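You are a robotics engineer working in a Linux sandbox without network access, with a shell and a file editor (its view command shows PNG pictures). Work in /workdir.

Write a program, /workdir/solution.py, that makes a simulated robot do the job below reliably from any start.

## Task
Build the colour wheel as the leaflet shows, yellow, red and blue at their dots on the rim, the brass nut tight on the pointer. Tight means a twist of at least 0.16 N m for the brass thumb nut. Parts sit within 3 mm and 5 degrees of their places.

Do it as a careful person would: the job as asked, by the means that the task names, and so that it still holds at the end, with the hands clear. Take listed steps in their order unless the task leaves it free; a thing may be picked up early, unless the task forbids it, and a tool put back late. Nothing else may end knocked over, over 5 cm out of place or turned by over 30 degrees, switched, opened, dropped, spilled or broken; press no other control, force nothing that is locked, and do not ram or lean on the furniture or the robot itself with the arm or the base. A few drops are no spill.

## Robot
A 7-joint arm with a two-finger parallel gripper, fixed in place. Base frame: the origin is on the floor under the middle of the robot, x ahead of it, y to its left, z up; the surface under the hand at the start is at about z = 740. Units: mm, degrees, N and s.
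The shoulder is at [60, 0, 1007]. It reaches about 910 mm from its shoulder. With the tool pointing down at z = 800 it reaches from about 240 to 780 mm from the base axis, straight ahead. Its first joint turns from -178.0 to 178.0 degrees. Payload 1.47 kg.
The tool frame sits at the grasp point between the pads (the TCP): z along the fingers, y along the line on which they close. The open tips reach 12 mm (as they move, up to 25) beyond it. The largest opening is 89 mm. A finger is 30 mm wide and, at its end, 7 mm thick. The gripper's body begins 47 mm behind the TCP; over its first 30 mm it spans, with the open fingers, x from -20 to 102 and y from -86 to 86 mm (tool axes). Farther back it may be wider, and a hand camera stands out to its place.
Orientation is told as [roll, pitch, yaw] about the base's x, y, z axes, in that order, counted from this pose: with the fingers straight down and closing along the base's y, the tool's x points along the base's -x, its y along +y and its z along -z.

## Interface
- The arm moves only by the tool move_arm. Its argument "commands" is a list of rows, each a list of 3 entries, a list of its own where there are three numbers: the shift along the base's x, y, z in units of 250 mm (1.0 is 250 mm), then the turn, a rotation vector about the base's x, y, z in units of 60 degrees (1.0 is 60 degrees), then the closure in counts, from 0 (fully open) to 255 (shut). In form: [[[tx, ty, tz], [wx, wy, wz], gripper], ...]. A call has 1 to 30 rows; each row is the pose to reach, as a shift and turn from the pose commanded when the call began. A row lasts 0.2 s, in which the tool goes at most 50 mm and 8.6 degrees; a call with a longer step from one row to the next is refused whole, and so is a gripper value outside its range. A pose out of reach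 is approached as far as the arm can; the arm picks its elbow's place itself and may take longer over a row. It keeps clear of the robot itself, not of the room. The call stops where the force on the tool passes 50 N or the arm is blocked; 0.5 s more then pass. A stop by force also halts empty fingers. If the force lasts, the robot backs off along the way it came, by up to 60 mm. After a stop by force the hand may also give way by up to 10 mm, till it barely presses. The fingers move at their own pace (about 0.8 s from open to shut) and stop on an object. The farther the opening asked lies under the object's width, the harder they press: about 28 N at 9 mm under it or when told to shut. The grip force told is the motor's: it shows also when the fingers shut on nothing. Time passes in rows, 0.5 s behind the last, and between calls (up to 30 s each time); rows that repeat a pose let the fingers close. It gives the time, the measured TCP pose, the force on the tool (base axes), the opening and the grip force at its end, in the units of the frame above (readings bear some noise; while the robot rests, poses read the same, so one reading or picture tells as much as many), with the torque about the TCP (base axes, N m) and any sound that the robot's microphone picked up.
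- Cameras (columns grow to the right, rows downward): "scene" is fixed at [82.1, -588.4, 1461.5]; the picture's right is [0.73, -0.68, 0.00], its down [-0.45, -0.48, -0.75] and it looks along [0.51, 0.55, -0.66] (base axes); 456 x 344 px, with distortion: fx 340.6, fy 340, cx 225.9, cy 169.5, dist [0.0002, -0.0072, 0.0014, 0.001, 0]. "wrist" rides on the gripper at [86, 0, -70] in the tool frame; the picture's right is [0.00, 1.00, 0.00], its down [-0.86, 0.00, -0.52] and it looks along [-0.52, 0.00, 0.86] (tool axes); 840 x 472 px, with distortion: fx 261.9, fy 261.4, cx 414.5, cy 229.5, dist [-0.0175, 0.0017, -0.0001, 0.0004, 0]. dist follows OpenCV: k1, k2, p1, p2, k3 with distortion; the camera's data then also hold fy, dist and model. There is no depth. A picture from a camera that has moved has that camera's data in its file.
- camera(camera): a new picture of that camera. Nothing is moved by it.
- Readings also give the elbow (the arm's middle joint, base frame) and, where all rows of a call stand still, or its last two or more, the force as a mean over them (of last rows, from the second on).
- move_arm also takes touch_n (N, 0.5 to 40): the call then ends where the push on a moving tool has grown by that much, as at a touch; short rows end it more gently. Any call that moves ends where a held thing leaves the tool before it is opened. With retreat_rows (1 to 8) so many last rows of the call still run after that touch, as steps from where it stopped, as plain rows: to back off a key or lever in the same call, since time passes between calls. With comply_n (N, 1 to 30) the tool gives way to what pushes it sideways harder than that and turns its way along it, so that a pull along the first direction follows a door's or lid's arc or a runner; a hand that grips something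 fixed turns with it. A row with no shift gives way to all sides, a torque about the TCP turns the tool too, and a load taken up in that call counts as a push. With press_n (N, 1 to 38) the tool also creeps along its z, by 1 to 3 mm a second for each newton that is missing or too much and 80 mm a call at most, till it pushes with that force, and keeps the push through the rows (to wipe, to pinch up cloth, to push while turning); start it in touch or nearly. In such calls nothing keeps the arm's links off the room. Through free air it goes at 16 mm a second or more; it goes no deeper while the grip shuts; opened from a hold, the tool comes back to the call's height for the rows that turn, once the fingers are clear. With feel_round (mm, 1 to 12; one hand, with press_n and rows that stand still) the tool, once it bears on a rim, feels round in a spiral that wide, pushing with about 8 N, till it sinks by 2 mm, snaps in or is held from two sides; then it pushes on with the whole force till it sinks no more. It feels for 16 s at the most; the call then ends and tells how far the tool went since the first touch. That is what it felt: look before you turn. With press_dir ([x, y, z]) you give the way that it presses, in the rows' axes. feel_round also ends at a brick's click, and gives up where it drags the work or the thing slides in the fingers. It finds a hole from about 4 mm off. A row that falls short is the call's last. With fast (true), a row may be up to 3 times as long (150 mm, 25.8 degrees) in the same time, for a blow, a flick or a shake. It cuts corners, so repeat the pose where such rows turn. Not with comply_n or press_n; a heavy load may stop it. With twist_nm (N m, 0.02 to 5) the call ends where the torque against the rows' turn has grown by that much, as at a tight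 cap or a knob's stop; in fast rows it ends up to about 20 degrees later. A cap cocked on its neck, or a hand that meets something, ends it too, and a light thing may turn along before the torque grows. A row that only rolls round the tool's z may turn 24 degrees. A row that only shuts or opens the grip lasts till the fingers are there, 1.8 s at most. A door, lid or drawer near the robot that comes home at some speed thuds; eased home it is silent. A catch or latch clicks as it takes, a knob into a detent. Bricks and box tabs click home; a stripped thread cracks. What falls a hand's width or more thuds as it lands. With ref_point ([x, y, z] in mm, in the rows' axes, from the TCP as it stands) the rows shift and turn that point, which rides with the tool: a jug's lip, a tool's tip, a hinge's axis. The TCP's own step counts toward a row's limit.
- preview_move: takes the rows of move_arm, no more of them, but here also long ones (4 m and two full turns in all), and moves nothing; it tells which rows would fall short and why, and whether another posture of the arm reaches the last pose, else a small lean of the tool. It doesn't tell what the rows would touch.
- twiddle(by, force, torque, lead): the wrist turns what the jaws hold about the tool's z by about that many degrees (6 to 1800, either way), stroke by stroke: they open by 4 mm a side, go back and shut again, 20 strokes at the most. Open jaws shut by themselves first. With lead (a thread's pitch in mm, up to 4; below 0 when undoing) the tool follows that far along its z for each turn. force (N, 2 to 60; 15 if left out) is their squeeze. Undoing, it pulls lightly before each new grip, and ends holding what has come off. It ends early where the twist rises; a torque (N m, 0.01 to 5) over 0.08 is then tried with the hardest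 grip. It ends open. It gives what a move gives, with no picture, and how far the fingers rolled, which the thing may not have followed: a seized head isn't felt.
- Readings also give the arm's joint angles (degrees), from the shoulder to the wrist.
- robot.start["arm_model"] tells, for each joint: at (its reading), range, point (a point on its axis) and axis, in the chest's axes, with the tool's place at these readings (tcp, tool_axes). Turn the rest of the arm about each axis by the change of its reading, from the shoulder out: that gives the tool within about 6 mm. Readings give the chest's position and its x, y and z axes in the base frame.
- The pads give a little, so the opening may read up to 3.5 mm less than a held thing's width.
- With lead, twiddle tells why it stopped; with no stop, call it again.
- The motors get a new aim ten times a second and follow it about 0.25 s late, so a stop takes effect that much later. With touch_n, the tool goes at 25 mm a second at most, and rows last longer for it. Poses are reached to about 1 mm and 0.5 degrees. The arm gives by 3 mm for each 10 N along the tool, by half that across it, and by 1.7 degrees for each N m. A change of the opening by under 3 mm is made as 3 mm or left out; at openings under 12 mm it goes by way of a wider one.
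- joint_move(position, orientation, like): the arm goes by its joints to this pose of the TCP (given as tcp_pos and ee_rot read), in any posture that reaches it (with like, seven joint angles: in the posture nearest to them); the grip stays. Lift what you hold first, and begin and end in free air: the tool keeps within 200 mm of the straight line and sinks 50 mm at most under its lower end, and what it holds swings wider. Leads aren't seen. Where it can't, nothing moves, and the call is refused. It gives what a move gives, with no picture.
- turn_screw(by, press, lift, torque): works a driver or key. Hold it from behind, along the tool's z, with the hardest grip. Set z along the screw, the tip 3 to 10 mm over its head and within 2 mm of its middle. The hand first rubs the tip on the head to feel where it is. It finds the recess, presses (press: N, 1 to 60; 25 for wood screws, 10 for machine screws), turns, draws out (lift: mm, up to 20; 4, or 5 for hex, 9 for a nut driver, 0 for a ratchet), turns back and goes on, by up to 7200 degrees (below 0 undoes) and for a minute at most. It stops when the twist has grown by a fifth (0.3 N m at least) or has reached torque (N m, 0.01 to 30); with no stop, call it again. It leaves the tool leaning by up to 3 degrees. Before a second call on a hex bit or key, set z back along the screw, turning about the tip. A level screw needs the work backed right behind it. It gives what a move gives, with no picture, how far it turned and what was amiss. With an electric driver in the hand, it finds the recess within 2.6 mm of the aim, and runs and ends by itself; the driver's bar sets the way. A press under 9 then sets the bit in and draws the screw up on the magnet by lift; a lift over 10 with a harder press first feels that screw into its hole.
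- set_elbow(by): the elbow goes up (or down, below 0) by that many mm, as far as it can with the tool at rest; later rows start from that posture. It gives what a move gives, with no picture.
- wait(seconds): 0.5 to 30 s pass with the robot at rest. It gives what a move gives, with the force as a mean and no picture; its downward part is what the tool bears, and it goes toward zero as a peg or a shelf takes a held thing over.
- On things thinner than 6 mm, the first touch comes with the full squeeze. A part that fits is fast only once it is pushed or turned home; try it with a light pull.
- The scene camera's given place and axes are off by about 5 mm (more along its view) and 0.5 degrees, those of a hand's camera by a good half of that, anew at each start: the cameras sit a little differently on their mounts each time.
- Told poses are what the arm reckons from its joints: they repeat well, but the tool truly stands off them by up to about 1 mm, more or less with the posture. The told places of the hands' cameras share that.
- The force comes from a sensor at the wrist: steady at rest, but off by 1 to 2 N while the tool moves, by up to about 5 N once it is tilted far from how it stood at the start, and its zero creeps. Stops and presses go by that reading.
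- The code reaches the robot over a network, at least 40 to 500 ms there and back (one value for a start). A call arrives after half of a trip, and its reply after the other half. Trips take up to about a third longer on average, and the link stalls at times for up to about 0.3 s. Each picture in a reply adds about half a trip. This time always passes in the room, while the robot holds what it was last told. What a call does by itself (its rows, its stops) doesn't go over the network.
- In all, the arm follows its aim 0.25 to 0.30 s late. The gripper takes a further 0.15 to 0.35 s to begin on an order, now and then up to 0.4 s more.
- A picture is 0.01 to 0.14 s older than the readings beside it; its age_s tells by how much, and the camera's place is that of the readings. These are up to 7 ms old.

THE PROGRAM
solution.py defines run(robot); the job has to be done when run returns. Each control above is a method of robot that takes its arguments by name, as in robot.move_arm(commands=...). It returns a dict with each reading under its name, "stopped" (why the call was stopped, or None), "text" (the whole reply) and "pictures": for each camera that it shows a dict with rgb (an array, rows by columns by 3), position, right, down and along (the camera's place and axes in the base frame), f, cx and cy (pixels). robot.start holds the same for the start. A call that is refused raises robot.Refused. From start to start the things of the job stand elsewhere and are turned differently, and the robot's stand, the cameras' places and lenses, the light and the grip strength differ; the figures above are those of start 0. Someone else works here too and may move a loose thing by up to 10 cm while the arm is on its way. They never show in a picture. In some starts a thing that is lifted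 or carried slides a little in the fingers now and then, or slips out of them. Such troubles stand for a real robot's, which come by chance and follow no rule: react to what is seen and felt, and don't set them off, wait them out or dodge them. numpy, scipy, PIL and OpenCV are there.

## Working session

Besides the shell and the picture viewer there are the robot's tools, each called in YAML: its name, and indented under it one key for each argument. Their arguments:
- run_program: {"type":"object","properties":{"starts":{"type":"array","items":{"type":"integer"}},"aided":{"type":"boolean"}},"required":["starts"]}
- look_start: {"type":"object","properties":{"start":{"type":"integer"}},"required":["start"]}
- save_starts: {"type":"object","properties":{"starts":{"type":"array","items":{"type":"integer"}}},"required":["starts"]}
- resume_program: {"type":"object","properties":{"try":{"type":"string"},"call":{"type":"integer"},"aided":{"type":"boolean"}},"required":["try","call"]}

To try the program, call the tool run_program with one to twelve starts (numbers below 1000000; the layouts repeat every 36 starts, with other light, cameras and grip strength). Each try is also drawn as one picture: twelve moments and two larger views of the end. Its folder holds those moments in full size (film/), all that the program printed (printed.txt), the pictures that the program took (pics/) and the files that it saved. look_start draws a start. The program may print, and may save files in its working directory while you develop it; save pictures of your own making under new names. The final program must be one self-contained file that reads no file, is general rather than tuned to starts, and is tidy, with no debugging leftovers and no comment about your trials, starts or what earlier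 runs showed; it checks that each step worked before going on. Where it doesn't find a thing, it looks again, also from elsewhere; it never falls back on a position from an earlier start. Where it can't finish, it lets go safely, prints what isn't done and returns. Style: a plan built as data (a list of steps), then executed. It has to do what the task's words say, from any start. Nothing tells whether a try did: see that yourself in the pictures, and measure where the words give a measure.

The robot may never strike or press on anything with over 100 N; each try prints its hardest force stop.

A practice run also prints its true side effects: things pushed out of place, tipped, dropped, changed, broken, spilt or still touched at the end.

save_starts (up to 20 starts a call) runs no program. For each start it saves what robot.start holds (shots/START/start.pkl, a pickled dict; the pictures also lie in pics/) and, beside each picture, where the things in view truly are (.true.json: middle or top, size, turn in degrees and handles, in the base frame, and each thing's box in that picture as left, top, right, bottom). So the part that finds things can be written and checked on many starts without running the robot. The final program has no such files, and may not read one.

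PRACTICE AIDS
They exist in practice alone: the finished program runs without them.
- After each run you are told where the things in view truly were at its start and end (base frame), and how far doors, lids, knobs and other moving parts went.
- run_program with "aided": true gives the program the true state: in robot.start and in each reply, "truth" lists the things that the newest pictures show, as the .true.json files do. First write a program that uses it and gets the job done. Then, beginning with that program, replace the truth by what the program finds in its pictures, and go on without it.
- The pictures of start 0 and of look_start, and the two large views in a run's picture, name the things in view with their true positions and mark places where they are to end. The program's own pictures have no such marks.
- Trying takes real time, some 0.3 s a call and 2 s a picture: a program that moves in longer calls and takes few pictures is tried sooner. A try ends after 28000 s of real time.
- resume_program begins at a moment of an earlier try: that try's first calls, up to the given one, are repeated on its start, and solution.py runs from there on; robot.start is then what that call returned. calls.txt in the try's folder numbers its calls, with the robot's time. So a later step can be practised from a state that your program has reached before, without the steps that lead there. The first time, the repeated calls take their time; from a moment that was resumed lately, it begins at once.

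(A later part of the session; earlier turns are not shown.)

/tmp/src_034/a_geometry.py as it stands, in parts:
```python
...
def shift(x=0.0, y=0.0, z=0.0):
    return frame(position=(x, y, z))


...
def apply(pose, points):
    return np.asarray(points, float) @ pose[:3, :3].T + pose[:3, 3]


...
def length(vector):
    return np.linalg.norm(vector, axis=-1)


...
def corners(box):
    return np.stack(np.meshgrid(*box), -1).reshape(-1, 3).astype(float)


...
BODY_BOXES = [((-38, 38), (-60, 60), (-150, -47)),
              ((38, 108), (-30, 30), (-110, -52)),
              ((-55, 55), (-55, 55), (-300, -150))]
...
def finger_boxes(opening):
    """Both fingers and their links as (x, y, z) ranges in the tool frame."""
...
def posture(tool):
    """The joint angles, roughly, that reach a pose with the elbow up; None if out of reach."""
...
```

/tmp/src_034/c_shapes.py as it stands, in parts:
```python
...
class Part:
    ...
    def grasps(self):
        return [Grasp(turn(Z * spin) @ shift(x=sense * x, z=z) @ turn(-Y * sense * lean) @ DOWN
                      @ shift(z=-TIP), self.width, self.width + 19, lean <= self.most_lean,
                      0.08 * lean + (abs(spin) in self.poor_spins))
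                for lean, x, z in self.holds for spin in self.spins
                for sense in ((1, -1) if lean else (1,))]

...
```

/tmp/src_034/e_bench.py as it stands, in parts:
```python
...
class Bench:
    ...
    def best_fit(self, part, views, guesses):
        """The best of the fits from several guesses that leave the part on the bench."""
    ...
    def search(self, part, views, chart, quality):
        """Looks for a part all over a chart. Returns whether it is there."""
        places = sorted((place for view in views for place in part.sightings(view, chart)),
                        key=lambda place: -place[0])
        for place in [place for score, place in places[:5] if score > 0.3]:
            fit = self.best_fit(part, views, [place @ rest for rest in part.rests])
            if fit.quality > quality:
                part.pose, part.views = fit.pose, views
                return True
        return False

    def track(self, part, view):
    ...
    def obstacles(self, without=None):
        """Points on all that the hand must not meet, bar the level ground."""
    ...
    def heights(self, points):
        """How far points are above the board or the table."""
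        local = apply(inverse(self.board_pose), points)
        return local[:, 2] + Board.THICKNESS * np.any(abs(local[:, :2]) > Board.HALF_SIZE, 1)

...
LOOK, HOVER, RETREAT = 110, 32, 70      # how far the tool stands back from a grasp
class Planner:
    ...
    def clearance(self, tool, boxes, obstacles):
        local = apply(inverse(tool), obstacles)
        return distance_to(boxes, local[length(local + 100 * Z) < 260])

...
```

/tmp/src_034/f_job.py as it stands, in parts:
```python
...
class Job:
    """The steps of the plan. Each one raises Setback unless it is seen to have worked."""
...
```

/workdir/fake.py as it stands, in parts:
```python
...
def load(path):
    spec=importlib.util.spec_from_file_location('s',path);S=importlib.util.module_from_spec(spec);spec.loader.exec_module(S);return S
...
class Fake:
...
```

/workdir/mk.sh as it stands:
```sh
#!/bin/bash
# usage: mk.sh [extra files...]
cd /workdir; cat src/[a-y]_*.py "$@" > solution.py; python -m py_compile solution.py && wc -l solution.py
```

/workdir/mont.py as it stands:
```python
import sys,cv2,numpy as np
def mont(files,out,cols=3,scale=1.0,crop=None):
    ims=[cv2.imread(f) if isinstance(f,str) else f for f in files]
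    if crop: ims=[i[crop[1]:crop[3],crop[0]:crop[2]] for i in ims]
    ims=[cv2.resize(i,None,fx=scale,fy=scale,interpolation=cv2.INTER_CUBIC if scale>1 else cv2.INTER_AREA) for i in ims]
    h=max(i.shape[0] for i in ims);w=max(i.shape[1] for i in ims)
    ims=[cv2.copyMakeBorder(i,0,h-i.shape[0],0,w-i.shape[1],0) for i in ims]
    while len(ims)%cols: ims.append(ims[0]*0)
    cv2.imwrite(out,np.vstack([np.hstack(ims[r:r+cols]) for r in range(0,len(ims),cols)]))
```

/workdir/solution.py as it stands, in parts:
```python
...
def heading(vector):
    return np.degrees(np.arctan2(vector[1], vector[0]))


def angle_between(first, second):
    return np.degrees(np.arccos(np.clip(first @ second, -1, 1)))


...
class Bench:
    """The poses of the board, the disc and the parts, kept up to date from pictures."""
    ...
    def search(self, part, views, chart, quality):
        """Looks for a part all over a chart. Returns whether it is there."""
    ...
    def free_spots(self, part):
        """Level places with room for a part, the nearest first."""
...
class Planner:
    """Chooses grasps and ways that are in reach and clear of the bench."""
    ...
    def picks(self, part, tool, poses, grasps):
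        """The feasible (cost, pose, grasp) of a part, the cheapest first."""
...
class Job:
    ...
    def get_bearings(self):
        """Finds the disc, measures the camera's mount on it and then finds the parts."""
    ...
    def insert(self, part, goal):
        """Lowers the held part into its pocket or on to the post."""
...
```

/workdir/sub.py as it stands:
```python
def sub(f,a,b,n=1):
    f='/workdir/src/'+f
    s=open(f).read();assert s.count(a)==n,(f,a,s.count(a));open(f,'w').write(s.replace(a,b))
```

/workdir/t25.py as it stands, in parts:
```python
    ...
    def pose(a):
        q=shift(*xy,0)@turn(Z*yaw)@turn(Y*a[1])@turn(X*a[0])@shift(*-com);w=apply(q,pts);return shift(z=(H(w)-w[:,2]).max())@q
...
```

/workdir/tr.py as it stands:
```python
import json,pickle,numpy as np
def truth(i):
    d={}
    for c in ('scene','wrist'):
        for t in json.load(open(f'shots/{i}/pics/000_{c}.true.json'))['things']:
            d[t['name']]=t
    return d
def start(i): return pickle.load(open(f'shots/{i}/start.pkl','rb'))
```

run_program:
  starts: [242,235,236,237]

```text
start 242: the program ran to its end; ended at 1082 s after 467 calls; force stops 0; side effects: none; picture: runs/035_start242/film.png
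truly, at the start (base frame, mm): large yellow segment middle [710.0, 171.0, 762.0], turned -153.0 degrees; pale yellow segment middle [475.0, -497.0, 762.0], turned -180.0 degrees; large orange segment middle [445.0, -591.0, 762.0], turned 85.0 degrees; pale orange segment middle [590.0, 28.0, 762.0], turned 10.0 degrees; large red segment middle [558.0, 155.0, 762.0], turned 0.0 degrees; pale red segment middle [726.0, -445.0, 762.0], turned -58.0 degrees; large purple segment middle [628.0, -498.0, 762.0], turned -177.0 degrees; pale purple segment middle [366.0, -154.0, 753.0], turned 24.0 degrees; large blue segment middle [558.0, -575.0, 762.0], turned 0.0 degrees; pale blue segment middle [299.0, -65.0, 753.0], turned 102.0 degrees; large green segment middle [412.0, 223.0, 760.0], turned -130.0 degrees; pale green segment middle [368.0, -357.0, 753.0], turned 78.0 degrees; pointer sleeve middle [336.0, -222.0, 754.0], turned 173.0 degrees; wheel pointer middle [607.0, -383.0, 761.0], turned 0.0 degrees; brass thumb nut middle [297.0, -399.0, 750.0], turned 60.0 degrees
truly, at the end (base frame, mm): large yellow segment middle [668.0, -210.0, 778.0], turned 0.0 degrees; pale yellow segment middle [622.0, -211.0, 778.0], turned 1.0 degrees; large orange segment middle [621.0, -291.0, 778.0], turned -60.0 degrees; pale orange segment middle [598.0, -251.0, 778.0], turned -60.0 degrees; large red segment middle [528.0, -291.0, 778.0], turned -120.0 degrees; pale red segment middle [551.0, -251.0, 778.0], turned -120.0 degrees; large purple segment middle [481.0, -211.0, 778.0], turned -179.0 degrees; pale purple segment middle [527.0, -210.0, 778.0], turned 180.0 degrees; large blue segment middle [526.0, -129.0, 778.0], turned 120.0 degrees; pale blue segment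 middle [550.0, -169.0, 778.0], turned 119.0 degrees; large green segment middle [620.0, -129.0, 778.0], turned 60.0 degrees; pale green segment middle [598.0, -168.0, 778.0], turned 60.0 degrees; pointer sleeve middle [574.0, -210.0, 786.0], turned 171.0 degrees; wheel pointer middle [574.0, -210.0, 805.0], turned -90.0 degrees; brass thumb nut middle [574.0, -210.0, 819.0], turned 87.0 degrees; colour wheel disc middle [574.0, -210.0, 786.0], turned -90.0 degrees
Trying to set in the large blue segment: the large blue is no longer where it was seen
Trying to set in the large purple segment: there is no room to take hold of the large purple
Trying to set in the large purple segment: there is no room to take hold of the large purple
Trying to set in the large purple segment: there is no room to take hold of the large purple
Trying to set in the large purple segment: there is no room to take hold of the large purple
The nut bears a twist of 0.41 N m.
The colour wheel is built.

start 235: the program ran to its end; ended at 1027 s after 389 calls; force stops 0; side effects: none; picture: runs/035_start235/film.png
truly, at the start (base frame, mm): large yellow segment middle [741.0, 330.0, 762.0], turned 93.0 degrees; pale yellow segment middle [305.0, -194.0, 753.0], turned -68.0 degrees; large orange segment middle [446.0, -375.0, 762.0], turned 17.0 degrees; pale orange segment middle [694.0, 217.0, 762.0], turned -53.0 degrees; large red segment middle [525.0, 437.0, 762.0], turned 165.0 degrees; pale red segment middle [676.0, -289.0, 762.0], turned 124.0 degrees; large purple segment middle [708.0, -443.0, 762.0], turned 163.0 degrees; pale purple segment middle [542.0, 293.0, 762.0], turned 167.0 degrees; large blue segment middle [558.0, -375.0, 762.0], turned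 0.0 degrees; pale blue segment middle [332.0, 76.0, 753.0], turned 97.0 degrees; large green segment middle [390.0, 362.0, 758.0], turned 61.0 degrees; pale green segment middle [374.0, -37.0, 753.0], turned -88.0 degrees; pointer sleeve middle [369.0, 166.0, 754.0], turned -12.0 degrees; wheel pointer middle [607.0, -183.0, 761.0], turned 0.0 degrees; brass thumb nut middle [293.0, -88.0, 750.0], turned 74.0 degrees; colour wheel disc middle [575.0, -10.0, 786.0], turned -90.0 degrees
truly, at the end (base frame, mm): large yellow segment middle [668.0, -11.0, 778.0], turned 0.0 degrees; pale yellow segment middle [622.0, -11.0, 778.0], turned 0.0 degrees; large orange segment middle [621.0, -91.0, 778.0], turned -60.0 degrees; pale orange segment middle [598.0, -52.0, 778.0], turned -60.0 degrees; large red segment middle [527.0, -91.0, 778.0], turned -120.0 degrees; pale red segment middle [550.0, -52.0, 778.0], turned -120.0 degrees; large purple segment middle [481.0, -10.0, 778.0], turned -180.0 degrees; pale purple segment middle [527.0, -11.0, 778.0], turned -180.0 degrees; large blue segment middle [528.0, 71.0, 778.0], turned 120.0 degrees; pale blue segment middle [551.0, 31.0, 778.0], turned 120.0 degrees; large green segment middle [621.0, 71.0, 778.0], turned 60.0 degrees; pale green segment middle [598.0, 30.0, 778.0], turned 60.0 degrees; pointer sleeve middle [575.0, -10.0, 786.0], turned -44.0 degrees; wheel pointer middle [575.0, -10.0, 805.0], turned 89.0 degrees; brass thumb nut middle [574.0, -10.0, 819.0], turned 88.0 degrees; colour wheel disc middle [574.0, -10.0, 786.0], turned -90.0 degrees
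Trying to set in the pale green segment: the pale green is no longer where it was seen
The nut bears a twist of 0.46 N m.
The colour wheel is built.

start 236: the program ran to its end; ended at 860 s after 348 calls; force stops 0; side effects: none; picture: runs/035_start236/film.png
truly, at the start (base frame, mm): large yellow segment middle [716.0, 475.0, 762.0], turned -140.0 degrees; pale yellow segment middle [551.0, -155.0, 762.0], turned 0.0 degrees; large orange segment middle [444.0, -261.0, 762.0], turned -92.0 degrees; pale orange segment middle [667.0, 333.0, 762.0], turned 129.0 degrees; large red segment middle [558.0, 455.0, 762.0], turned 0.0 degrees; pale red segment middle [653.0, -220.0, 762.0], turned 115.0 degrees; large purple segment middle [632.0, -331.0, 762.0], turned 2.0 degrees; pale purple segment middle [342.0, 109.0, 753.0], turned 179.0 degrees; large blue segment middle [558.0, -275.0, 762.0], turned 0.0 degrees; pale blue segment middle [532.0, 291.0, 762.0], turned -165.0 degrees; large green segment middle [439.0, 452.0, 762.0], turned 68.0 degrees; pale green segment middle [414.0, -163.0, 758.0], turned 53.0 degrees; pointer sleeve middle [321.0, 36.0, 754.0], turned -156.0 degrees; wheel pointer middle [607.0, -83.0, 761.0], turned 0.0 degrees; brass thumb nut middle [330.0, -71.0, 750.0], turned -85.0 degrees; colour wheel disc middle [575.0, 90.0, 786.0], turned -90.0 degrees
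truly, at the end (base frame, mm): large yellow segment middle [668.0, 90.0, 778.0], turned 0.0 degrees; pale yellow segment middle [622.0, 91.0, 778.0], turned 0.0 degrees; large orange segment middle [621.0, 8.0, 778.0], turned -60.0 degrees; pale orange segment middle [599.0, 48.0, 778.0], turned -60.0 degrees; large red segment middle [529.0, 9.0, 778.0], turned -120.0 degrees; pale red segment middle [550.0, 49.0, 778.0], turned -119.0 degrees; large purple segment middle [481.0, 90.0, 778.0], turned 180.0 degrees; pale purple segment middle [526.0, 90.0, 778.0], turned 179.0 degrees; large blue segment middle [528.0, 171.0, 778.0], turned 120.0 degrees; pale blue segment middle [550.0, 132.0, 778.0], turned 121.0 degrees; large green segment middle [621.0, 171.0, 778.0], turned 60.0 degrees; pale green segment middle [599.0, 132.0, 778.0], turned 60.0 degrees; pointer sleeve middle [575.0, 90.0, 786.0], turned -157.0 degrees; wheel pointer middle [575.0, 91.0, 805.0], turned 90.0 degrees; brass thumb nut middle [575.0, 90.0, 819.0], turned -93.0 degrees; colour wheel disc middle [575.0, 90.0, 786.0], turned -90.0 degrees
The nut bears a twist of 0.39 N m.
The colour wheel is built.

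start 237: the program ran to its end; ended at 850 s after 377 calls; force stops 0; side effects: none; picture: runs/035_start237/film.png
truly, at the start (base frame, mm): large yellow segment middle [639.0, 524.0, 762.0], turned 15.0 degrees; pale yellow segment middle [367.0, -357.0, 753.0], turned -149.0 degrees; large orange segment middle [339.0, -209.0, 753.0], turned 57.0 degrees; pale orange segment middle [738.0, 438.0, 762.0], turned 8.0 degrees; large red segment middle [558.0, 455.0, 762.0], turned 0.0 degrees; pale red segment middle [740.0, -208.0, 762.0], turned 89.0 degrees; large purple segment middle [702.0, -288.0, 762.0], turned -105.0 degrees; pale purple segment middle [471.0, 330.0, 762.0], turned 0.0 degrees; large blue segment middle [558.0, -275.0, 762.0], turned 0.0 degrees; pale blue segment middle [551.0, 330.0, 762.0], turned 0.0 degrees; large green segment middle [425.0, 456.0, 760.0], turned 16.0 degrees; pale green segment middle [342.0, -72.0, 753.0], turned -16.0 degrees; pointer sleeve middle [375.0, 296.0, 754.0], turned 145.0 degrees; wheel pointer middle [607.0, -83.0, 761.0], turned 0.0 degrees; brass thumb nut middle [440.0, -101.0, 759.0], turned -169.0 degrees; colour wheel disc middle [575.0, 90.0, 786.0], turned -90.0 degrees
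truly, at the end (base frame, mm): large yellow segment middle [669.0, 90.0, 778.0], turned 0.0 degrees; pale yellow segment middle [623.0, 90.0, 778.0], turned 0.0 degrees; large orange segment middle [622.0, 9.0, 778.0], turned -60.0 degrees; pale orange segment middle [599.0, 49.0, 778.0], turned -61.0 degrees; large red segment middle [528.0, 9.0, 778.0], turned -120.0 degrees; pale red segment middle [551.0, 49.0, 778.0], turned -120.0 degrees; large purple segment middle [481.0, 91.0, 778.0], turned 179.0 degrees; pale purple segment middle [528.0, 90.0, 778.0], turned 180.0 degrees; large blue segment middle [528.0, 172.0, 778.0], turned 120.0 degrees; pale blue segment middle [551.0, 131.0, 778.0], turned 120.0 degrees; large green segment middle [621.0, 172.0, 778.0], turned 60.0 degrees; pale green segment middle [599.0, 132.0, 778.0], turned 59.0 degrees; wheel pointer middle [575.0, 91.0, 805.0], turned 90.0 degrees; brass thumb nut middle [575.0, 90.0, 819.0], turned 179.0 degrees; colour wheel disc middle [575.0, 90.0, 786.0], turned -90.0 degrees; colour wheel work board middle [597.0, 90.0, 748.0], turned -90.0 degrees
The nut bears a twist of 0.34 N m.
The colour wheel is built.
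```

```bash
cd /workdir && cat > /tmp/r242.py <<'EOF'
import sys;sys.path.insert(0,'/workdir')
from fake import *
import pickle
np.set_printoptions(precision=1,suppress=True,linewidth=170)
run='runs/035_start242';S=load(run+'/solution.py');f=Fake(S,run,0,1e-9)
old=S.Planner.transfer;states=[]
def pv(p): return None if p is None else np.r_[p[:3,3],S.heading(p[:3,0]),S.angle_between(p[:3,2],S.Z)]
def new(self,part,tool):
    b=self.bench
    if part.name=='large purple':
        states.append(dict(disc=b.disc_pose,board=b.board_pose,cradles=b.cradles,tool=tool,parts={n:(p.pose,p.seated) for n,p in b.parts.items()}));pickle.dump(states,open('/tmp/st242.pkl','wb'))
        poses=[part.pose];picks=self.picks(part,tool,poses,part.grasps)
        print(f.files[f.k][-14:],'off',round(f.off,1),'purple',pv(part.pose),'picks',len(picks),'pale red',pv(b.parts['pale red'].pose),'spots',len(b.free_spots(part)),flush=True)
    if part.name=='large orange': raise End
    return old(self,part,tool)
S.Planner.transfer=new
try: S.run(f)
except End: pass
EOF
timeout 550 python /tmp/r242.py
```

```text
Trying to set in the large blue segment: the large blue is no longer where it was seen
165_wrist.json off 1.7 purple [ 622.8 -499.   759.1 -176.9    1.2] picks 35 pale red [ 725.5 -447.1  759.2  -57.7    1. ] spots 8
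170_wrist.json off 0.7 purple [ 622.7 -498.9  759.3 -176.8    1.4] picks 36 pale red [ 725.5 -447.1  759.2  -57.7    1. ] spots 8
191_wrist.json off 0.4 purple [ 351.2 -481.   751.1  179.2    1.6] picks 0 pale red [ 725.1 -447.   759.7  -57.4    0.8] spots 6
Trying to set in the large purple segment: there is no room to take hold of the large purple
202_wrist.json off 0.5 purple [ 351.4 -480.8  751.2  179.2    1.6] picks 2 pale red [ 725.3 -447.   759.5  -58.1    1.1] spots 6
205_wrist.json off 0.7 purple [ 350.5 -481.6  750.   179.3    2.6] picks 0 pale red [ 725.3 -447.   759.5  -58.1    1.1] spots 6
Trying to set in the large purple segment: there is no room to take hold of the large purple
219_wrist.json off 0.5 purple [ 351.4 -480.8  750.7  179.2    1.5] picks 0 pale red [ 725.5 -446.5  759.9  -52.5    4.5] spots 6
Trying to set in the large purple segment: there is no room to take hold of the large purple
230_wrist.json off 0.5 purple [ 351.  -481.8  749.9  178.9    2. ] picks 0 pale red [ 725.9 -447.2  758.6  -57.5    0.9] spots 6
Trying to set in the large purple segment: there is no room to take hold of the large purple
239_wrist.json off 0.4 purple [ 351.5 -480.6  751.4  178.8    2.2] picks 1 pale red [ 725.3 -446.8  759.9  -57.2    0.7] spots 6
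243_wrist.json off 0.6 purple [ 350.7 -481.6  749.8  179.1    3.4] picks 1 pale red [ 725.3 -446.8  759.9  -57.2    0.7] spots 6
262_wrist.json off 0.5 purple [ 353.6   58.3  749.1 -120.5    1.6] picks 137 pale red [ 725.3 -447.2  759.3  -57.8    1. ] spots 7
266_wrist.json off 0.4 purple [ 352.7   58.8  748.7 -120.6    1.6] picks 133 pale red [ 725.3 -447.2  759.3  -57.8    1. ] spots 7
```

```bash
cd /workdir && cat > /tmp/q.py <<'EOF'
import sys;sys.path.insert(0,'/workdir')
from lib import *
from tr import start
st=pickle.load(open('/tmp/st242.pkl','rb'))
for k in (1,2,3,5,7,9):
    s=st[k];P=s['parts'];c=P['large purple'][0][:3,3]
    print(k,[(n,p[:3,3].round().tolist(),round(angle_between(p[:3,2],Z))) for n,(p,_) in P.items() if p is not None and n!='large purple' and (length(p[:3,3]-c)<150 or n in('sleeve','nut'))],[n for n,(p,_) in P.items() if p is None])
s=st[2];job=Job(type('R',(),{'start':start(0)}));b=job.bench;b.disc_pose,b.board_pose,b.cradles=s['disc'],s['board'],s['cradles']
for n,(p,q) in s['parts'].items(): b.parts[n].pose,b.parts[n].seated=p,q
p=b.parts['large purple'];print(b.board_pose[:3,3],b.heights(apply(p.pose,p.cloud)).min())
for g in p.grasps[:24:4]:
    t=p.pose@g.tool;boxes=finger_boxes(g.opening)+BODY_BOXES
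    ex=apply(t,np.concatenate([corners(x) for x in boxes]))
    print(posture(t) is not None,posture(t@shift(z=-LOOK)) is not None,job.planner.clearance(t,boxes,b.obstacles(p)).round(1),b.heights(ex).min().round(1))
EOF
python /tmp/q.py; python - <<'EOF'
import cv2
cv2.imwrite('/workdir/v/a.png',cv2.imread('/workdir/runs/035_start242/pics/205_wrist.png'))
EOF
```

```text
1 [('pale red', [726.0, -447.0, 759.0], 1), ('sleeve', [335.0, -223.0, 754.0], 0), ('pointer', [605.0, -384.0, 760.0], 1), ('nut', [295.0, -399.0, 752.0], 0)] []
2 [('pale yellow', [473.0, -497.0, 760.0], 1), ('large orange', [444.0, -587.0, 760.0], 0), ('pale purple', [354.0, -456.0, 747.0], 161), ('pale green', [367.0, -357.0, 751.0], 1), ('sleeve', [334.0, -223.0, 754.0], 0), ('nut', [295.0, -399.0, 752.0], 0)] []
3 [('pale yellow', [473.0, -498.0, 760.0], 0), ('large orange', [444.0, -588.0, 760.0], 1), ('pale purple', [353.0, -457.0, 747.0], 161), ('pale green', [367.0, -357.0, 750.0], 2), ('sleeve', [334.0, -223.0, 754.0], 0), ('nut', [296.0, -401.0, 751.0], 90)] []
5 [('pale yellow', [473.0, -498.0, 760.0], 1), ('large orange', [444.0, -588.0, 759.0], 0), ('pale purple', [355.0, -457.0, 747.0], 147), ('pale green', [367.0, -357.0, 750.0], 2), ('sleeve', [334.0, -223.0, 754.0], 0), ('nut', [297.0, -401.0, 751.0], 90)] []
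7 [('pale yellow', [473.0, -498.0, 760.0], 1), ('large orange', [444.0, -587.0, 760.0], 1), ('pale purple', [355.0, -454.0, 748.0], 160), ('pale green', [367.0, -357.0, 751.0], 2), ('sleeve', [334.0, -223.0, 754.0], 0), ('nut', [296.0, -401.0, 751.0], 90)] []
9 [('pale blue', [298.0, -64.0, 749.0], 1), ('sleeve', [334.0, -223.0, 754.0], 0), ('nut', [296.0, -401.0, 751.0], 90)] []
[ 595.93 -211.05  748.29] 0.4860515041081044
True True 0.0 12.9
True True 0.0 13.1
True True 0.0 12.9
True True 0.0 12.9
True True 0.0 13.1
False False 0.0 12.9
```

View /workdir/v/a.png

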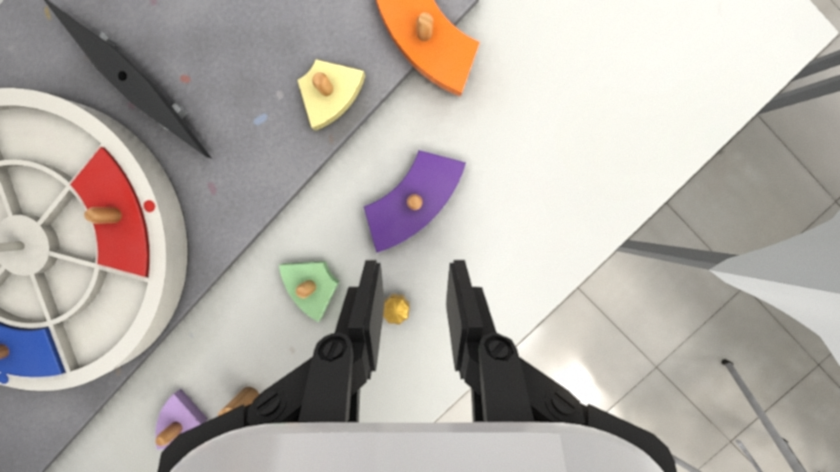

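```bash
cd /workdir && cp solution.py /tmp/old_solution.py && cat > /tmp/e.py <<'EOF'
from sub import sub
sub('e_bench.py','''        for place in [place for score, place in places[:5] if score > 0.3]:
            fit = self.best_fit(part, views, [place @ rest for rest in part.rests])
            if fit.quality > quality:
                part.pose, part.views = fit.pose, views
                return True
        return False
''','''        fit = self.best_fit(part, views, [place @ rest for score, place in places[:5]
                                          for rest in part.rests if score > 0.3])
        if fit.quality > quality:
            part.pose, part.views = fit.pose, views
        return fit.quality > quality
''')
EOF
PYTHONPATH=/workdir python /tmp/e.py; ./mk.sh
cat > t26.py <<'EOF'
# old against new search on the first survey of recorded runs
from fake import *
from multiprocessing import Pool
cv2.setNumThreads(1)
O,N=load('/tmp/old_solution.py'),load('solution.py')
def one(run):
    out=[]
    for S in (O,N):
        f=Fake(S,run,0,1e-9);job=S.Job(f);t=time.process_time()
        try: job.get_bearings()
        except Exception as e: return f'{run} {e!r}'
        out.append((job.bench.parts,time.process_time()-t))
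    (a,ta),(b,tb)=out;d=[]
    for n in a:
        p,q=a[n].pose,b[n].pose
        if p is None or q is None: d.append((n,p is None,q is None))
        elif np.linalg.norm((p-q)[:3,3])>3: d.append((n,p[:3,3].round().tolist(),round(float(p[2,2]),1),q[:3,3].round().tolist(),round(float(q[2,2]),1)))
    return f'{run[5:]} {ta:.0f}s {tb:.0f}s {d or ""}'
if __name__=='__main__':
    runs=[r for p in sys.argv[1:] for r in sorted(glob.glob(f'runs/{p}_*'))]
    with Pool(2) as P:
        for s in P.imap(one,runs): print(s,flush=True)
EOF
OMP_NUM_THREADS=1 timeout 570 python t26.py 029 030 031 035
```

```text
1649 solution.py
029_start213 7s 15s 
029_start214 7s 13s 
029_start215 6s 11s 
029_start233 6s 10s 
029_start234 6s 13s 
029_start240 6s 11s 
030_start216 6s 10s 
030_start217 6s 10s 
030_start218 6s 10s 
030_start219 6s 13s 
030_start220 7s 13s 
030_start221 5s 10s 
030_start222 6s 12s 
030_start223 7s 15s 
031_start224 6s 11s 
031_start225 7s 15s 
031_start226 6s 10s 
031_start227 5s 9s 
031_start228 5s 8s 
031_start229 7s 16s 
031_start230 7s 15s 
031_start231 5s 8s 
031_start232 6s 11s 
031_start242 8s 18s 
035_start235 5s 7s 
035_start236 6s 11s 
035_start237 6s 10s 
035_start242 7s 16s 
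```

```bash
cd /workdir && cat > /tmp/r2.py <<'EOF'
import sys;sys.path.insert(0,'/workdir')
from fake import *
import copy
np.set_printoptions(precision=1,suppress=True,linewidth=170)
run='runs/035_start242';S=load(run+'/solution.py');N=load('solution.py');f=Fake(S,run,0,1e-9)
old=S.Bench.search
def both(self,part,views,chart,quality):
    r=old(self,part,views,chart,quality)
    if part.name=='pale purple' and r:
        p=part.pose;q0=self.best_fit(part,views,[p]).quality
        N.Bench.search(self,part,views,chart,quality);print(f.files[f.k][-14:],'old',p[:3,3],round(q0,2),'new',part.pose[:3,3],round(self.best_fit(part,views,[part.pose]).quality,2),flush=True);part.pose=p
    if f.files[f.k][-14:]>'240': raise End
    return r
S.Bench.search=both
try: S.run(f)
except End: pass
EOF
OMP_NUM_THREADS=1 timeout 500 python /tmp/r2.py | grep -v Trying; cat t20.py | head -50
```

```text
021_wrist.json old [ 366.  -154.1  749.7] 0.92 new [ 366.  -154.1  749.7] 0.92
053_wrist.json old [ 365.8 -154.2  749.5] 0.93 new [ 365.8 -154.2  749.5] 0.93
076_wrist.json old [ 366.  -154.   749.4] 0.92 new [ 366.  -154.   749.4] 0.92
191_wrist.json old [ 353.5 -456.2  747.2] 0.65 new [ 365.9 -154.4  749.4] 0.94
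202_wrist.json old [ 353.4 -456.6  746.8] 0.65 new [ 366.  -154.1  749.7] 0.92
219_wrist.json old [ 355.2 -457.2  746.9] 0.66 new [ 366.2 -154.4  749.3] 0.93
230_wrist.json old [ 355.8 -457.   752.1] 0.65 new [ 365.8 -154.1  749.2] 0.91
239_wrist.json old [ 354.9 -453.6  747.9] 0.67 new [ 366.2 -154.   750.1] 0.93
# offline: find the loose parts on the disc in the collected triples
from lib import *
from tr import start
from multiprocessing import Pool
cv2.setNumThreads(1)
C=pickle.load(open('ondisc.pkl','rb'))
def setup(c):
    vs=[View(p,told_pose(p)@c['mount'],told_pose(p)@inverse(CAMERA),op,c['white']) for p,op in c['pics']]
    job=Job(type('R',(),{'start':start(0)}));b=job.bench;b.disc_pose=c['disc'];b.board_pose=c['board']
    for n in c['seated']: b.parts[n].seated=True;b.parts[n].pose=b.seat_of(b.parts[n])
    any(b.find_disc(vs[k]) for k in (1,0,2))
    return job,b,vs
def one(i):
    c=C[i];job,b,vs=setup(c);t=time.time();job.find_parts(vs);t=time.time()-t;out=[]
    for n,(pos,x) in c['loose'].items():
        p=b.parts[n]
        if p.pose is None: out.append((False,f"{i} {c['run']} {c['calls'][1]} {n} NOT FOUND z{x['centre'][2]} tilt {x['tilt']}"));continue
        e=mid(p,p.pose)-pos;tilt=angle_between(p.pose[:3,2],Z)
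        if n in('sleeve','pointer'): dt=min(tilt,180-tilt)-min(x['tilt'],180-x['tilt'])
        else: dt=tilt-x['tilt']
        ok=length(e)<6 and abs(dt)<12
        try: tr=job.planner.transfer(p,vs[-1].tool);pl=f'final {tr.final} cost {tr.grasp.cost:.1f}'
        except Setback as s: pl='NO ROOM'
        q=fit_pose(p,p.views,p.pose,[.01]*6,FROM_AFAR[-1:]).quality
        out.append((ok and pl!='NO ROOM',f"{i} {c['run']} {c['calls'][1]} {n} e {e.round(1)} tilt {tilt:.0f}/{x['tilt']} q {q:.2f} views {len(p.views)} {pl} t {t:.1f}"))
    return out
if __name__=='__main__':
    R=sum(Pool(2).map(one,range(len(C)),1),[])
    for ok,s in R:
        if not ok or 'v' in sys.argv: print('  ' if ok else 'XX',s)
    print(sum(ok for ok,_ in R),'of',len(R))
```

```bash
cd /workdir && OMP_NUM_THREADS=1 timeout 570 python t20.py | cut -c1-170; ./mk.sh; awk 'length>100' solution.py | wc -l; grep -nE "open\(|pickle|truth|_trace|TODO" solution.py; rm -rf /tmp/src_036; cp -r src /tmp/src_036
```

```text
1649 solution.py
0
```

```bash
cd /workdir && pkill -f t20.py; (OMP_NUM_THREADS=1 nohup python t20.py v > /tmp/t20.out 2>&1 &); sleep 1; echo started
```

```text
started
```

run_program:
  starts: [238,239,241,243,244,245]

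```text
start 238: the program ran to its end; ended at 861 s after 380 calls; force stops 0; side effects: none; picture: runs/036_start238/film.png
truly, at the start (base frame, mm): large yellow segment middle [621.0, 427.0, 762.0], turned -89.0 degrees; pale yellow segment middle [551.0, -105.0, 762.0], turned 0.0 degrees; large orange segment middle [421.0, -63.0, 761.0], turned 113.0 degrees; pale orange segment middle [739.0, 420.0, 762.0], turned -180.0 degrees; large red segment middle [558.0, 578.0, 762.0], turned 13.0 degrees; pale red segment middle [680.0, -106.0, 762.0], turned 137.0 degrees; large purple segment middle [667.0, -297.0, 762.0], turned -17.0 degrees; pale purple segment middle [518.0, 357.0, 762.0], turned -75.0 degrees; large blue segment middle [536.0, -219.0, 762.0], turned 88.0 degrees; pale blue segment middle [493.0, 463.0, 762.0], turned -175.0 degrees; large green segment middle [376.0, 443.0, 753.0], turned 165.0 degrees; pale green segment middle [362.0, 225.0, 753.0], turned -109.0 degrees; pointer sleeve middle [362.0, 330.0, 754.0], turned 15.0 degrees; wheel pointer middle [607.0, -33.0, 761.0], turned 0.0 degrees; brass thumb nut middle [391.0, 39.0, 750.0], turned -167.0 degrees
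truly, at the end (base frame, mm): large yellow segment middle [668.0, 141.0, 778.0], turned 0.0 degrees; pale yellow segment middle [622.0, 140.0, 778.0], turned 0.0 degrees; large orange segment middle [621.0, 58.0, 778.0], turned -60.0 degrees; pale orange segment middle [598.0, 98.0, 778.0], turned -60.0 degrees; large red segment middle [528.0, 59.0, 778.0], turned -120.0 degrees; pale red segment middle [551.0, 98.0, 778.0], turned -119.0 degrees; large purple segment middle [481.0, 140.0, 778.0], turned -180.0 degrees; pale purple segment middle [527.0, 140.0, 778.0], turned 180.0 degrees; large blue segment middle [527.0, 221.0, 778.0], turned 120.0 degrees; pale blue segment middle [551.0, 182.0, 778.0], turned 120.0 degrees; large green segment middle [621.0, 221.0, 778.0], turned 60.0 degrees; pale green segment middle [598.0, 181.0, 778.0], turned 60.0 degrees; pointer sleeve middle [574.0, 140.0, 786.0], turned -24.0 degrees; wheel pointer middle [575.0, 140.0, 805.0], turned 90.0 degrees; brass thumb nut middle [574.0, 140.0, 819.0], turned 176.0 degrees; colour wheel disc middle [574.0, 140.0, 786.0], turned -90.0 degrees
The nut bears a twist of 0.43 N m.
The colour wheel is built.

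start 239: the program ran to its end; ended at 825 s after 323 calls; force stops 0; side effects: none; picture: runs/036_start239/film.png
truly, at the start (base frame, mm): large yellow segment middle [637.0, 245.0, 762.0], turned -169.0 degrees; pale yellow segment middle [551.0, -255.0, 762.0], turned 0.0 degrees; large orange segment middle [301.0, -150.0, 753.0], turned -160.0 degrees; pale orange segment middle [738.0, 216.0, 762.0], turned 5.0 degrees; large red segment middle [550.0, 393.0, 762.0], turned -127.0 degrees; pale red segment middle [631.0, -255.0, 762.0], turned 0.0 degrees; large purple segment middle [712.0, -288.0, 762.0], turned -14.0 degrees; pale purple segment middle [325.0, 219.0, 753.0], turned -130.0 degrees; large blue segment middle [490.0, -447.0, 762.0], turned 171.0 degrees; pale blue segment middle [479.0, 283.0, 762.0], turned -170.0 degrees; large green segment middle [334.0, 386.0, 753.0], turned 28.0 degrees; pale green segment middle [471.0, -255.0, 762.0], turned 0.0 degrees; pointer sleeve middle [483.0, 201.0, 763.0], turned 162.0 degrees; wheel pointer middle [607.0, -183.0, 761.0], turned 0.0 degrees; brass thumb nut middle [332.0, -285.0, 750.0], turned -137.0 degrees; colour wheel disc middle [575.0, -10.0, 786.0], turned -90.0 degrees
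truly, at the end (base frame, mm): large yellow segment middle [668.0, -9.0, 778.0], turned 0.0 degrees; pale yellow segment middle [622.0, -9.0, 778.0], turned 0.0 degrees; large orange segment middle [621.0, -91.0, 778.0], turned -60.0 degrees; pale orange segment middle [599.0, -51.0, 778.0], turned -60.0 degrees; large red segment middle [528.0, -91.0, 778.0], turned -120.0 degrees; pale red segment middle [551.0, -51.0, 778.0], turned -120.0 degrees; large purple segment middle [482.0, -10.0, 778.0], turned -180.0 degrees; pale purple segment middle [528.0, -10.0, 778.0], turned -180.0 degrees; large blue segment middle [528.0, 71.0, 778.0], turned 120.0 degrees; pale blue segment middle [551.0, 33.0, 778.0], turned 120.0 degrees; large green segment middle [621.0, 72.0, 778.0], turned 60.0 degrees; pale green segment middle [599.0, 32.0, 778.0], turned 60.0 degrees; pointer sleeve middle [575.0, -9.0, 786.0], turned 114.0 degrees; wheel pointer middle [575.0, -10.0, 805.0], turned 89.0 degrees; brass thumb nut middle [575.0, -9.0, 819.0], turned -140.0 degrees; colour wheel disc middle [575.0, -9.0, 786.0], turned -90.0 degrees
The nut bears a twist of 0.31 N m.
The colour wheel is built.

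start 241: the program ran to its end; ended at 853 s after 388 calls; force stops 0; side effects: none; picture: runs/036_start241/film.png
truly, at the start (base frame, mm): large yellow segment middle [760.0, 325.0, 762.0], turned 12.0 degrees; pale yellow segment middle [554.0, -238.0, 762.0], turned -94.0 degrees; large orange segment middle [481.0, -455.0, 761.0], turned -16.0 degrees; pale orange segment middle [681.0, 230.0, 762.0], turned 0.0 degrees; large red segment middle [608.0, 355.0, 762.0], turned 0.0 degrees; pale red segment middle [729.0, -269.0, 762.0], turned 100.0 degrees; large purple segment middle [745.0, -384.0, 762.0], turned 30.0 degrees; pale purple segment middle [532.0, 208.0, 762.0], turned 171.0 degrees; large blue segment middle [608.0, -375.0, 762.0], turned 0.0 degrees; pale blue segment middle [501.0, 304.0, 762.0], turned 60.0 degrees; large green segment middle [378.0, 7.0, 753.0], turned 146.0 degrees; pale green segment middle [372.0, -198.0, 753.0], turned -174.0 degrees; pointer sleeve middle [391.0, 252.0, 754.0], turned -63.0 degrees; wheel pointer middle [657.0, -183.0, 761.0], turned 0.0 degrees; brass thumb nut middle [362.0, -90.0, 750.0], turned -77.0 degrees; colour wheel disc middle [625.0, -10.0, 786.0], turned -90.0 degrees
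truly, at the end (base frame, mm): large yellow segment middle [719.0, -9.0, 778.0], turned 0.0 degrees; pale yellow segment middle [672.0, -10.0, 778.0], turned 0.0 degrees; large orange segment middle [671.0, -91.0, 778.0], turned -60.0 degrees; pale orange segment middle [648.0, -51.0, 778.0], turned -60.0 degrees; large red segment middle [578.0, -91.0, 778.0], turned -120.0 degrees; pale red segment middle [601.0, -51.0, 778.0], turned -120.0 degrees; large purple segment middle [531.0, -9.0, 778.0], turned 180.0 degrees; pale purple segment middle [577.0, -10.0, 778.0], turned 180.0 degrees; large blue segment middle [578.0, 71.0, 778.0], turned 120.0 degrees; pale blue segment middle [600.0, 31.0, 778.0], turned 119.0 degrees; large green segment middle [672.0, 71.0, 778.0], turned 60.0 degrees; pale green segment middle [649.0, 32.0, 778.0], turned 60.0 degrees; pointer sleeve middle [625.0, -10.0, 786.0], turned -93.0 degrees; wheel pointer middle [625.0, -10.0, 805.0], turned 89.0 degrees; brass thumb nut middle [625.0, -10.0, 819.0], turned -91.0 degrees; colour wheel disc middle [625.0, -10.0, 786.0], turned -90.0 degrees
Trying to set in the pale orange segment: the pale orange is no longer where it was seen
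The nut bears a twist of 0.46 N m.
The colour wheel is built.

start 243: the program ran to its end; ended at 807 s after 319 calls; force stops 0; side effects: none; picture: runs/036_start243/film.png
truly, at the start (base frame, mm): large yellow segment middle [709.0, 352.0, 762.0], turned -16.0 degrees; pale yellow segment middle [551.0, -255.0, 762.0], turned 0.0 degrees; large orange segment middle [515.0, -448.0, 762.0], turned 68.0 degrees; pale orange segment middle [701.0, 242.0, 762.0], turned 66.0 degrees; large red segment middle [551.0, 316.0, 762.0], turned 98.0 degrees; pale red segment middle [693.0, -291.0, 762.0], turned -177.0 degrees; large purple segment middle [636.0, -416.0, 762.0], turned 8.0 degrees; pale purple segment middle [379.0, 129.0, 753.0], turned -64.0 degrees; large blue segment middle [273.0, -339.0, 753.0], turned -177.0 degrees; pale blue segment middle [551.0, 230.0, 762.0], turned 0.0 degrees; large green segment middle [362.0, 335.0, 753.0], turned -145.0 degrees; pale green segment middle [523.0, -347.0, 762.0], turned -69.0 degrees; pointer sleeve middle [387.0, 7.0, 754.0], turned 123.0 degrees; wheel pointer middle [607.0, -183.0, 761.0], turned 0.0 degrees; brass thumb nut middle [374.0, -75.0, 750.0], turned 85.0 degrees
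truly, at the end (base frame, mm): large yellow segment middle [668.0, -10.0, 778.0], turned 0.0 degrees; pale yellow segment middle [621.0, -10.0, 778.0], turned 0.0 degrees; large orange segment middle [622.0, -91.0, 778.0], turned -60.0 degrees; pale orange segment middle [599.0, -52.0, 778.0], turned -60.0 degrees; large red segment middle [528.0, -92.0, 778.0], turned -121.0 degrees; pale red segment middle [550.0, -52.0, 778.0], turned -120.0 degrees; large purple segment middle [481.0, -11.0, 778.0], turned 180.0 degrees; pale purple segment middle [527.0, -11.0, 778.0], turned -180.0 degrees; large blue segment middle [528.0, 71.0, 778.0], turned 120.0 degrees; pale blue segment middle [551.0, 31.0, 778.0], turned 120.0 degrees; large green segment middle [621.0, 71.0, 778.0], turned 60.0 degrees; pale green segment middle [598.0, 31.0, 778.0], turned 60.0 degrees; pointer sleeve middle [574.0, -10.0, 786.0], turned 130.0 degrees; wheel pointer middle [575.0, -10.0, 805.0], turned 90.0 degrees; brass thumb nut middle [574.0, -10.0, 819.0], turned 86.0 degrees; colour wheel disc middle [574.0, -10.0, 786.0], turned -90.0 degrees
The nut bears a twist of 0.39 N m.
The colour wheel is built.

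start 244: the program ran to its end; ended at 821 s after 350 calls; force stops 0; side effects: none; picture: runs/036_start244/film.png
truly, at the start (base frame, mm): large yellow segment middle [734.0, 366.0, 762.0], turned -37.0 degrees; pale yellow segment middle [463.0, -262.0, 762.0], turned -60.0 degrees; large orange segment middle [293.0, -285.0, 753.0], turned -175.0 degrees; pale orange segment middle [562.0, 200.0, 762.0], turned 3.0 degrees; large red segment middle [558.0, 355.0, 762.0], turned 0.0 degrees; pale red segment middle [660.0, -303.0, 762.0], turned -126.0 degrees; large purple segment middle [652.0, -416.0, 762.0], turned 166.0 degrees; pale purple segment middle [350.0, 35.0, 753.0], turned -74.0 degrees; large blue segment middle [558.0, -375.0, 762.0], turned 0.0 degrees; pale blue segment middle [298.0, 162.0, 753.0], turned 132.0 degrees; large green segment middle [453.0, 351.0, 762.0], turned 59.0 degrees; pale green segment middle [326.0, -76.0, 753.0], turned 71.0 degrees; pointer sleeve middle [460.0, 174.0, 763.0], turned -78.0 degrees; wheel pointer middle [607.0, -183.0, 761.0], turned 0.0 degrees; brass thumb nut middle [364.0, -252.0, 750.0], turned -150.0 degrees
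truly, at the end (base frame, mm): large yellow segment middle [668.0, -10.0, 778.0], turned 0.0 degrees; pale yellow segment middle [623.0, -10.0, 778.0], turned 0.0 degrees; large orange segment middle [622.0, -91.0, 778.0], turned -60.0 degrees; pale orange segment middle [599.0, -51.0, 778.0], turned -60.0 degrees; large red segment middle [528.0, -91.0, 778.0], turned -120.0 degrees; pale red segment middle [551.0, -52.0, 778.0], turned -121.0 degrees; large purple segment middle [481.0, -10.0, 778.0], turned -180.0 degrees; pale purple segment middle [527.0, -10.0, 778.0], turned 179.0 degrees; large blue segment middle [528.0, 72.0, 778.0], turned 120.0 degrees; pale blue segment middle [551.0, 31.0, 778.0], turned 120.0 degrees; large green segment middle [621.0, 71.0, 778.0], turned 60.0 degrees; pale green segment middle [598.0, 32.0, 778.0], turned 60.0 degrees; pointer sleeve middle [575.0, -10.0, 786.0], turned -92.0 degrees; wheel pointer middle [575.0, -10.0, 805.0], turned 90.0 degrees; brass thumb nut middle [575.0, -10.0, 819.0], turned -138.0 degrees; colour wheel disc middle [575.0, -10.0, 786.0], turned -90.0 degrees
The nut bears a twist of 0.29 N m.
The colour wheel is built.

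start 245: the program ran to its end; ended at 911 s after 367 calls; force stops 0; side effects: none; picture: runs/036_start245/film.png
truly, at the start (base frame, mm): large yellow segment middle [700.0, 425.0, 762.0], turned -156.0 degrees; pale yellow segment middle [356.0, -142.0, 753.0], turned 140.0 degrees; large orange segment middle [334.0, -389.0, 753.0], turned 98.0 degrees; pale orange segment middle [740.0, 306.0, 762.0], turned 129.0 degrees; large red segment middle [558.0, 419.0, 762.0], turned 18.0 degrees; pale red segment middle [701.0, -258.0, 762.0], turned 66.0 degrees; large purple segment middle [676.0, -366.0, 762.0], turned -114.0 degrees; pale purple segment middle [360.0, 204.0, 753.0], turned -163.0 degrees; large blue segment middle [558.0, -375.0, 762.0], turned 0.0 degrees; pale blue segment middle [550.0, 261.0, 762.0], turned 133.0 degrees; large green segment middle [321.0, 100.0, 753.0], turned -67.0 degrees; pale green segment middle [334.0, -17.0, 753.0], turned 26.0 degrees; pointer sleeve middle [551.0, 189.0, 763.0], turned 110.0 degrees; wheel pointer middle [607.0, -183.0, 761.0], turned 0.0 degrees; brass thumb nut middle [552.0, -223.0, 759.0], turned 77.0 degrees; colour wheel disc middle [575.0, -10.0, 786.0], turned -90.0 degrees
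truly, at the end (base frame, mm): large yellow segment middle [667.0, -10.0, 778.0], turned 0.0 degrees; pale yellow segment middle [622.0, -10.0, 778.0], turned 0.0 degrees; large orange segment middle [621.0, -92.0, 778.0], turned -60.0 degrees; pale orange segment middle [599.0, -51.0, 778.0], turned -60.0 degrees; large red segment middle [527.0, -92.0, 778.0], turned -120.0 degrees; pale red segment middle [550.0, -52.0, 778.0], turned -120.0 degrees; large purple segment middle [480.0, -11.0, 778.0], turned -180.0 degrees; pale purple segment middle [526.0, -10.0, 778.0], turned -180.0 degrees; large blue segment middle [528.0, 71.0, 778.0], turned 120.0 degrees; pale blue segment middle [550.0, 31.0, 778.0], turned 120.0 degrees; large green segment middle [621.0, 71.0, 778.0], turned 61.0 degrees; pale green segment middle [598.0, 31.0, 778.0], turned 60.0 degrees; pointer sleeve middle [574.0, -10.0, 786.0], turned 92.0 degrees; wheel pointer middle [574.0, -10.0, 805.0], turned 90.0 degrees; brass thumb nut middle [574.0, -10.0, 819.0], turned 86.0 degrees; colour wheel disc middle [574.0, -10.0, 786.0], turned -90.0 degrees
The nut bears a twist of 0.50 N m.
The colour wheel is built.
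```

```bash
cd /workdir; grep XX /tmp/t20.out | head -20; tail -2 /tmp/t20.out; pgrep -af t20.py; cp solution.py /tmp/sol_before.py; ./mk.sh; cmp solution.py /tmp/sol_before.py && echo same; wc -l solution.py; ls runs | tail -8
```

```text
1649 solution.py
same
1649 solution.py
035_start237
035_start242
036_start238
036_start239
036_start241
036_start243
036_start244
036_start245
```

```bash
cd /workdir; cat t20.py; nproc; ps -o pid,etime,time,cmd -p 30564,30566,30567; ls runs/036_start241
```

```text
# offline: find the loose parts on the disc in the collected triples
from lib import *
from tr import start
from multiprocessing import Pool
cv2.setNumThreads(1)
C=pickle.load(open('ondisc.pkl','rb'))
def setup(c):
    vs=[View(p,told_pose(p)@c['mount'],told_pose(p)@inverse(CAMERA),op,c['white']) for p,op in c['pics']]
    job=Job(type('R',(),{'start':start(0)}));b=job.bench;b.disc_pose=c['disc'];b.board_pose=c['board']
    for n in c['seated']: b.parts[n].seated=True;b.parts[n].pose=b.seat_of(b.parts[n])
    any(b.find_disc(vs[k]) for k in (1,0,2))
    return job,b,vs
def one(i):
    c=C[i];job,b,vs=setup(c);t=time.time();job.find_parts(vs);t=time.time()-t;out=[]
    for n,(pos,x) in c['loose'].items():
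        p=b.parts[n]
        if p.pose is None: out.append((False,f"{i} {c['run']} {c['calls'][1]} {n} NOT FOUND z{x['centre'][2]} tilt {x['tilt']}"));continue
        e=mid(p,p.pose)-pos;tilt=angle_between(p.pose[:3,2],Z)
        if n in('sleeve','pointer'): dt=min(tilt,180-tilt)-min(x['tilt'],180-x['tilt'])
        else: dt=tilt-x['tilt']
        ok=length(e)<6 and abs(dt)<12
        try: tr=job.planner.transfer(p,vs[-1].tool);pl=f'final {tr.final} cost {tr.grasp.cost:.1f}'
        except Setback as s: pl='NO ROOM'
        q=fit_pose(p,p.views,p.pose,[.01]*6,FROM_AFAR[-1:]).quality
        out.append((ok and pl!='NO ROOM',f"{i} {c['run']} {c['calls'][1]} {n} e {e.round(1)} tilt {tilt:.0f}/{x['tilt']} q {q:.2f} views {len(p.views)} {pl} t {t:.1f}"))
    return out
if __name__=='__main__':
    R=sum(Pool(2).map(one,range(len(C)),1),[])
    for ok,s in R:
        if not ok or 'v' in sys.argv: print('  ' if ok else 'XX',s)
    print(sum(ok for ok,_ in R),'of',len(R))
2
  PID     ELAPSED     TIME CMD
calls.txt
film
film.png
pics
printed.txt
solution.py
```

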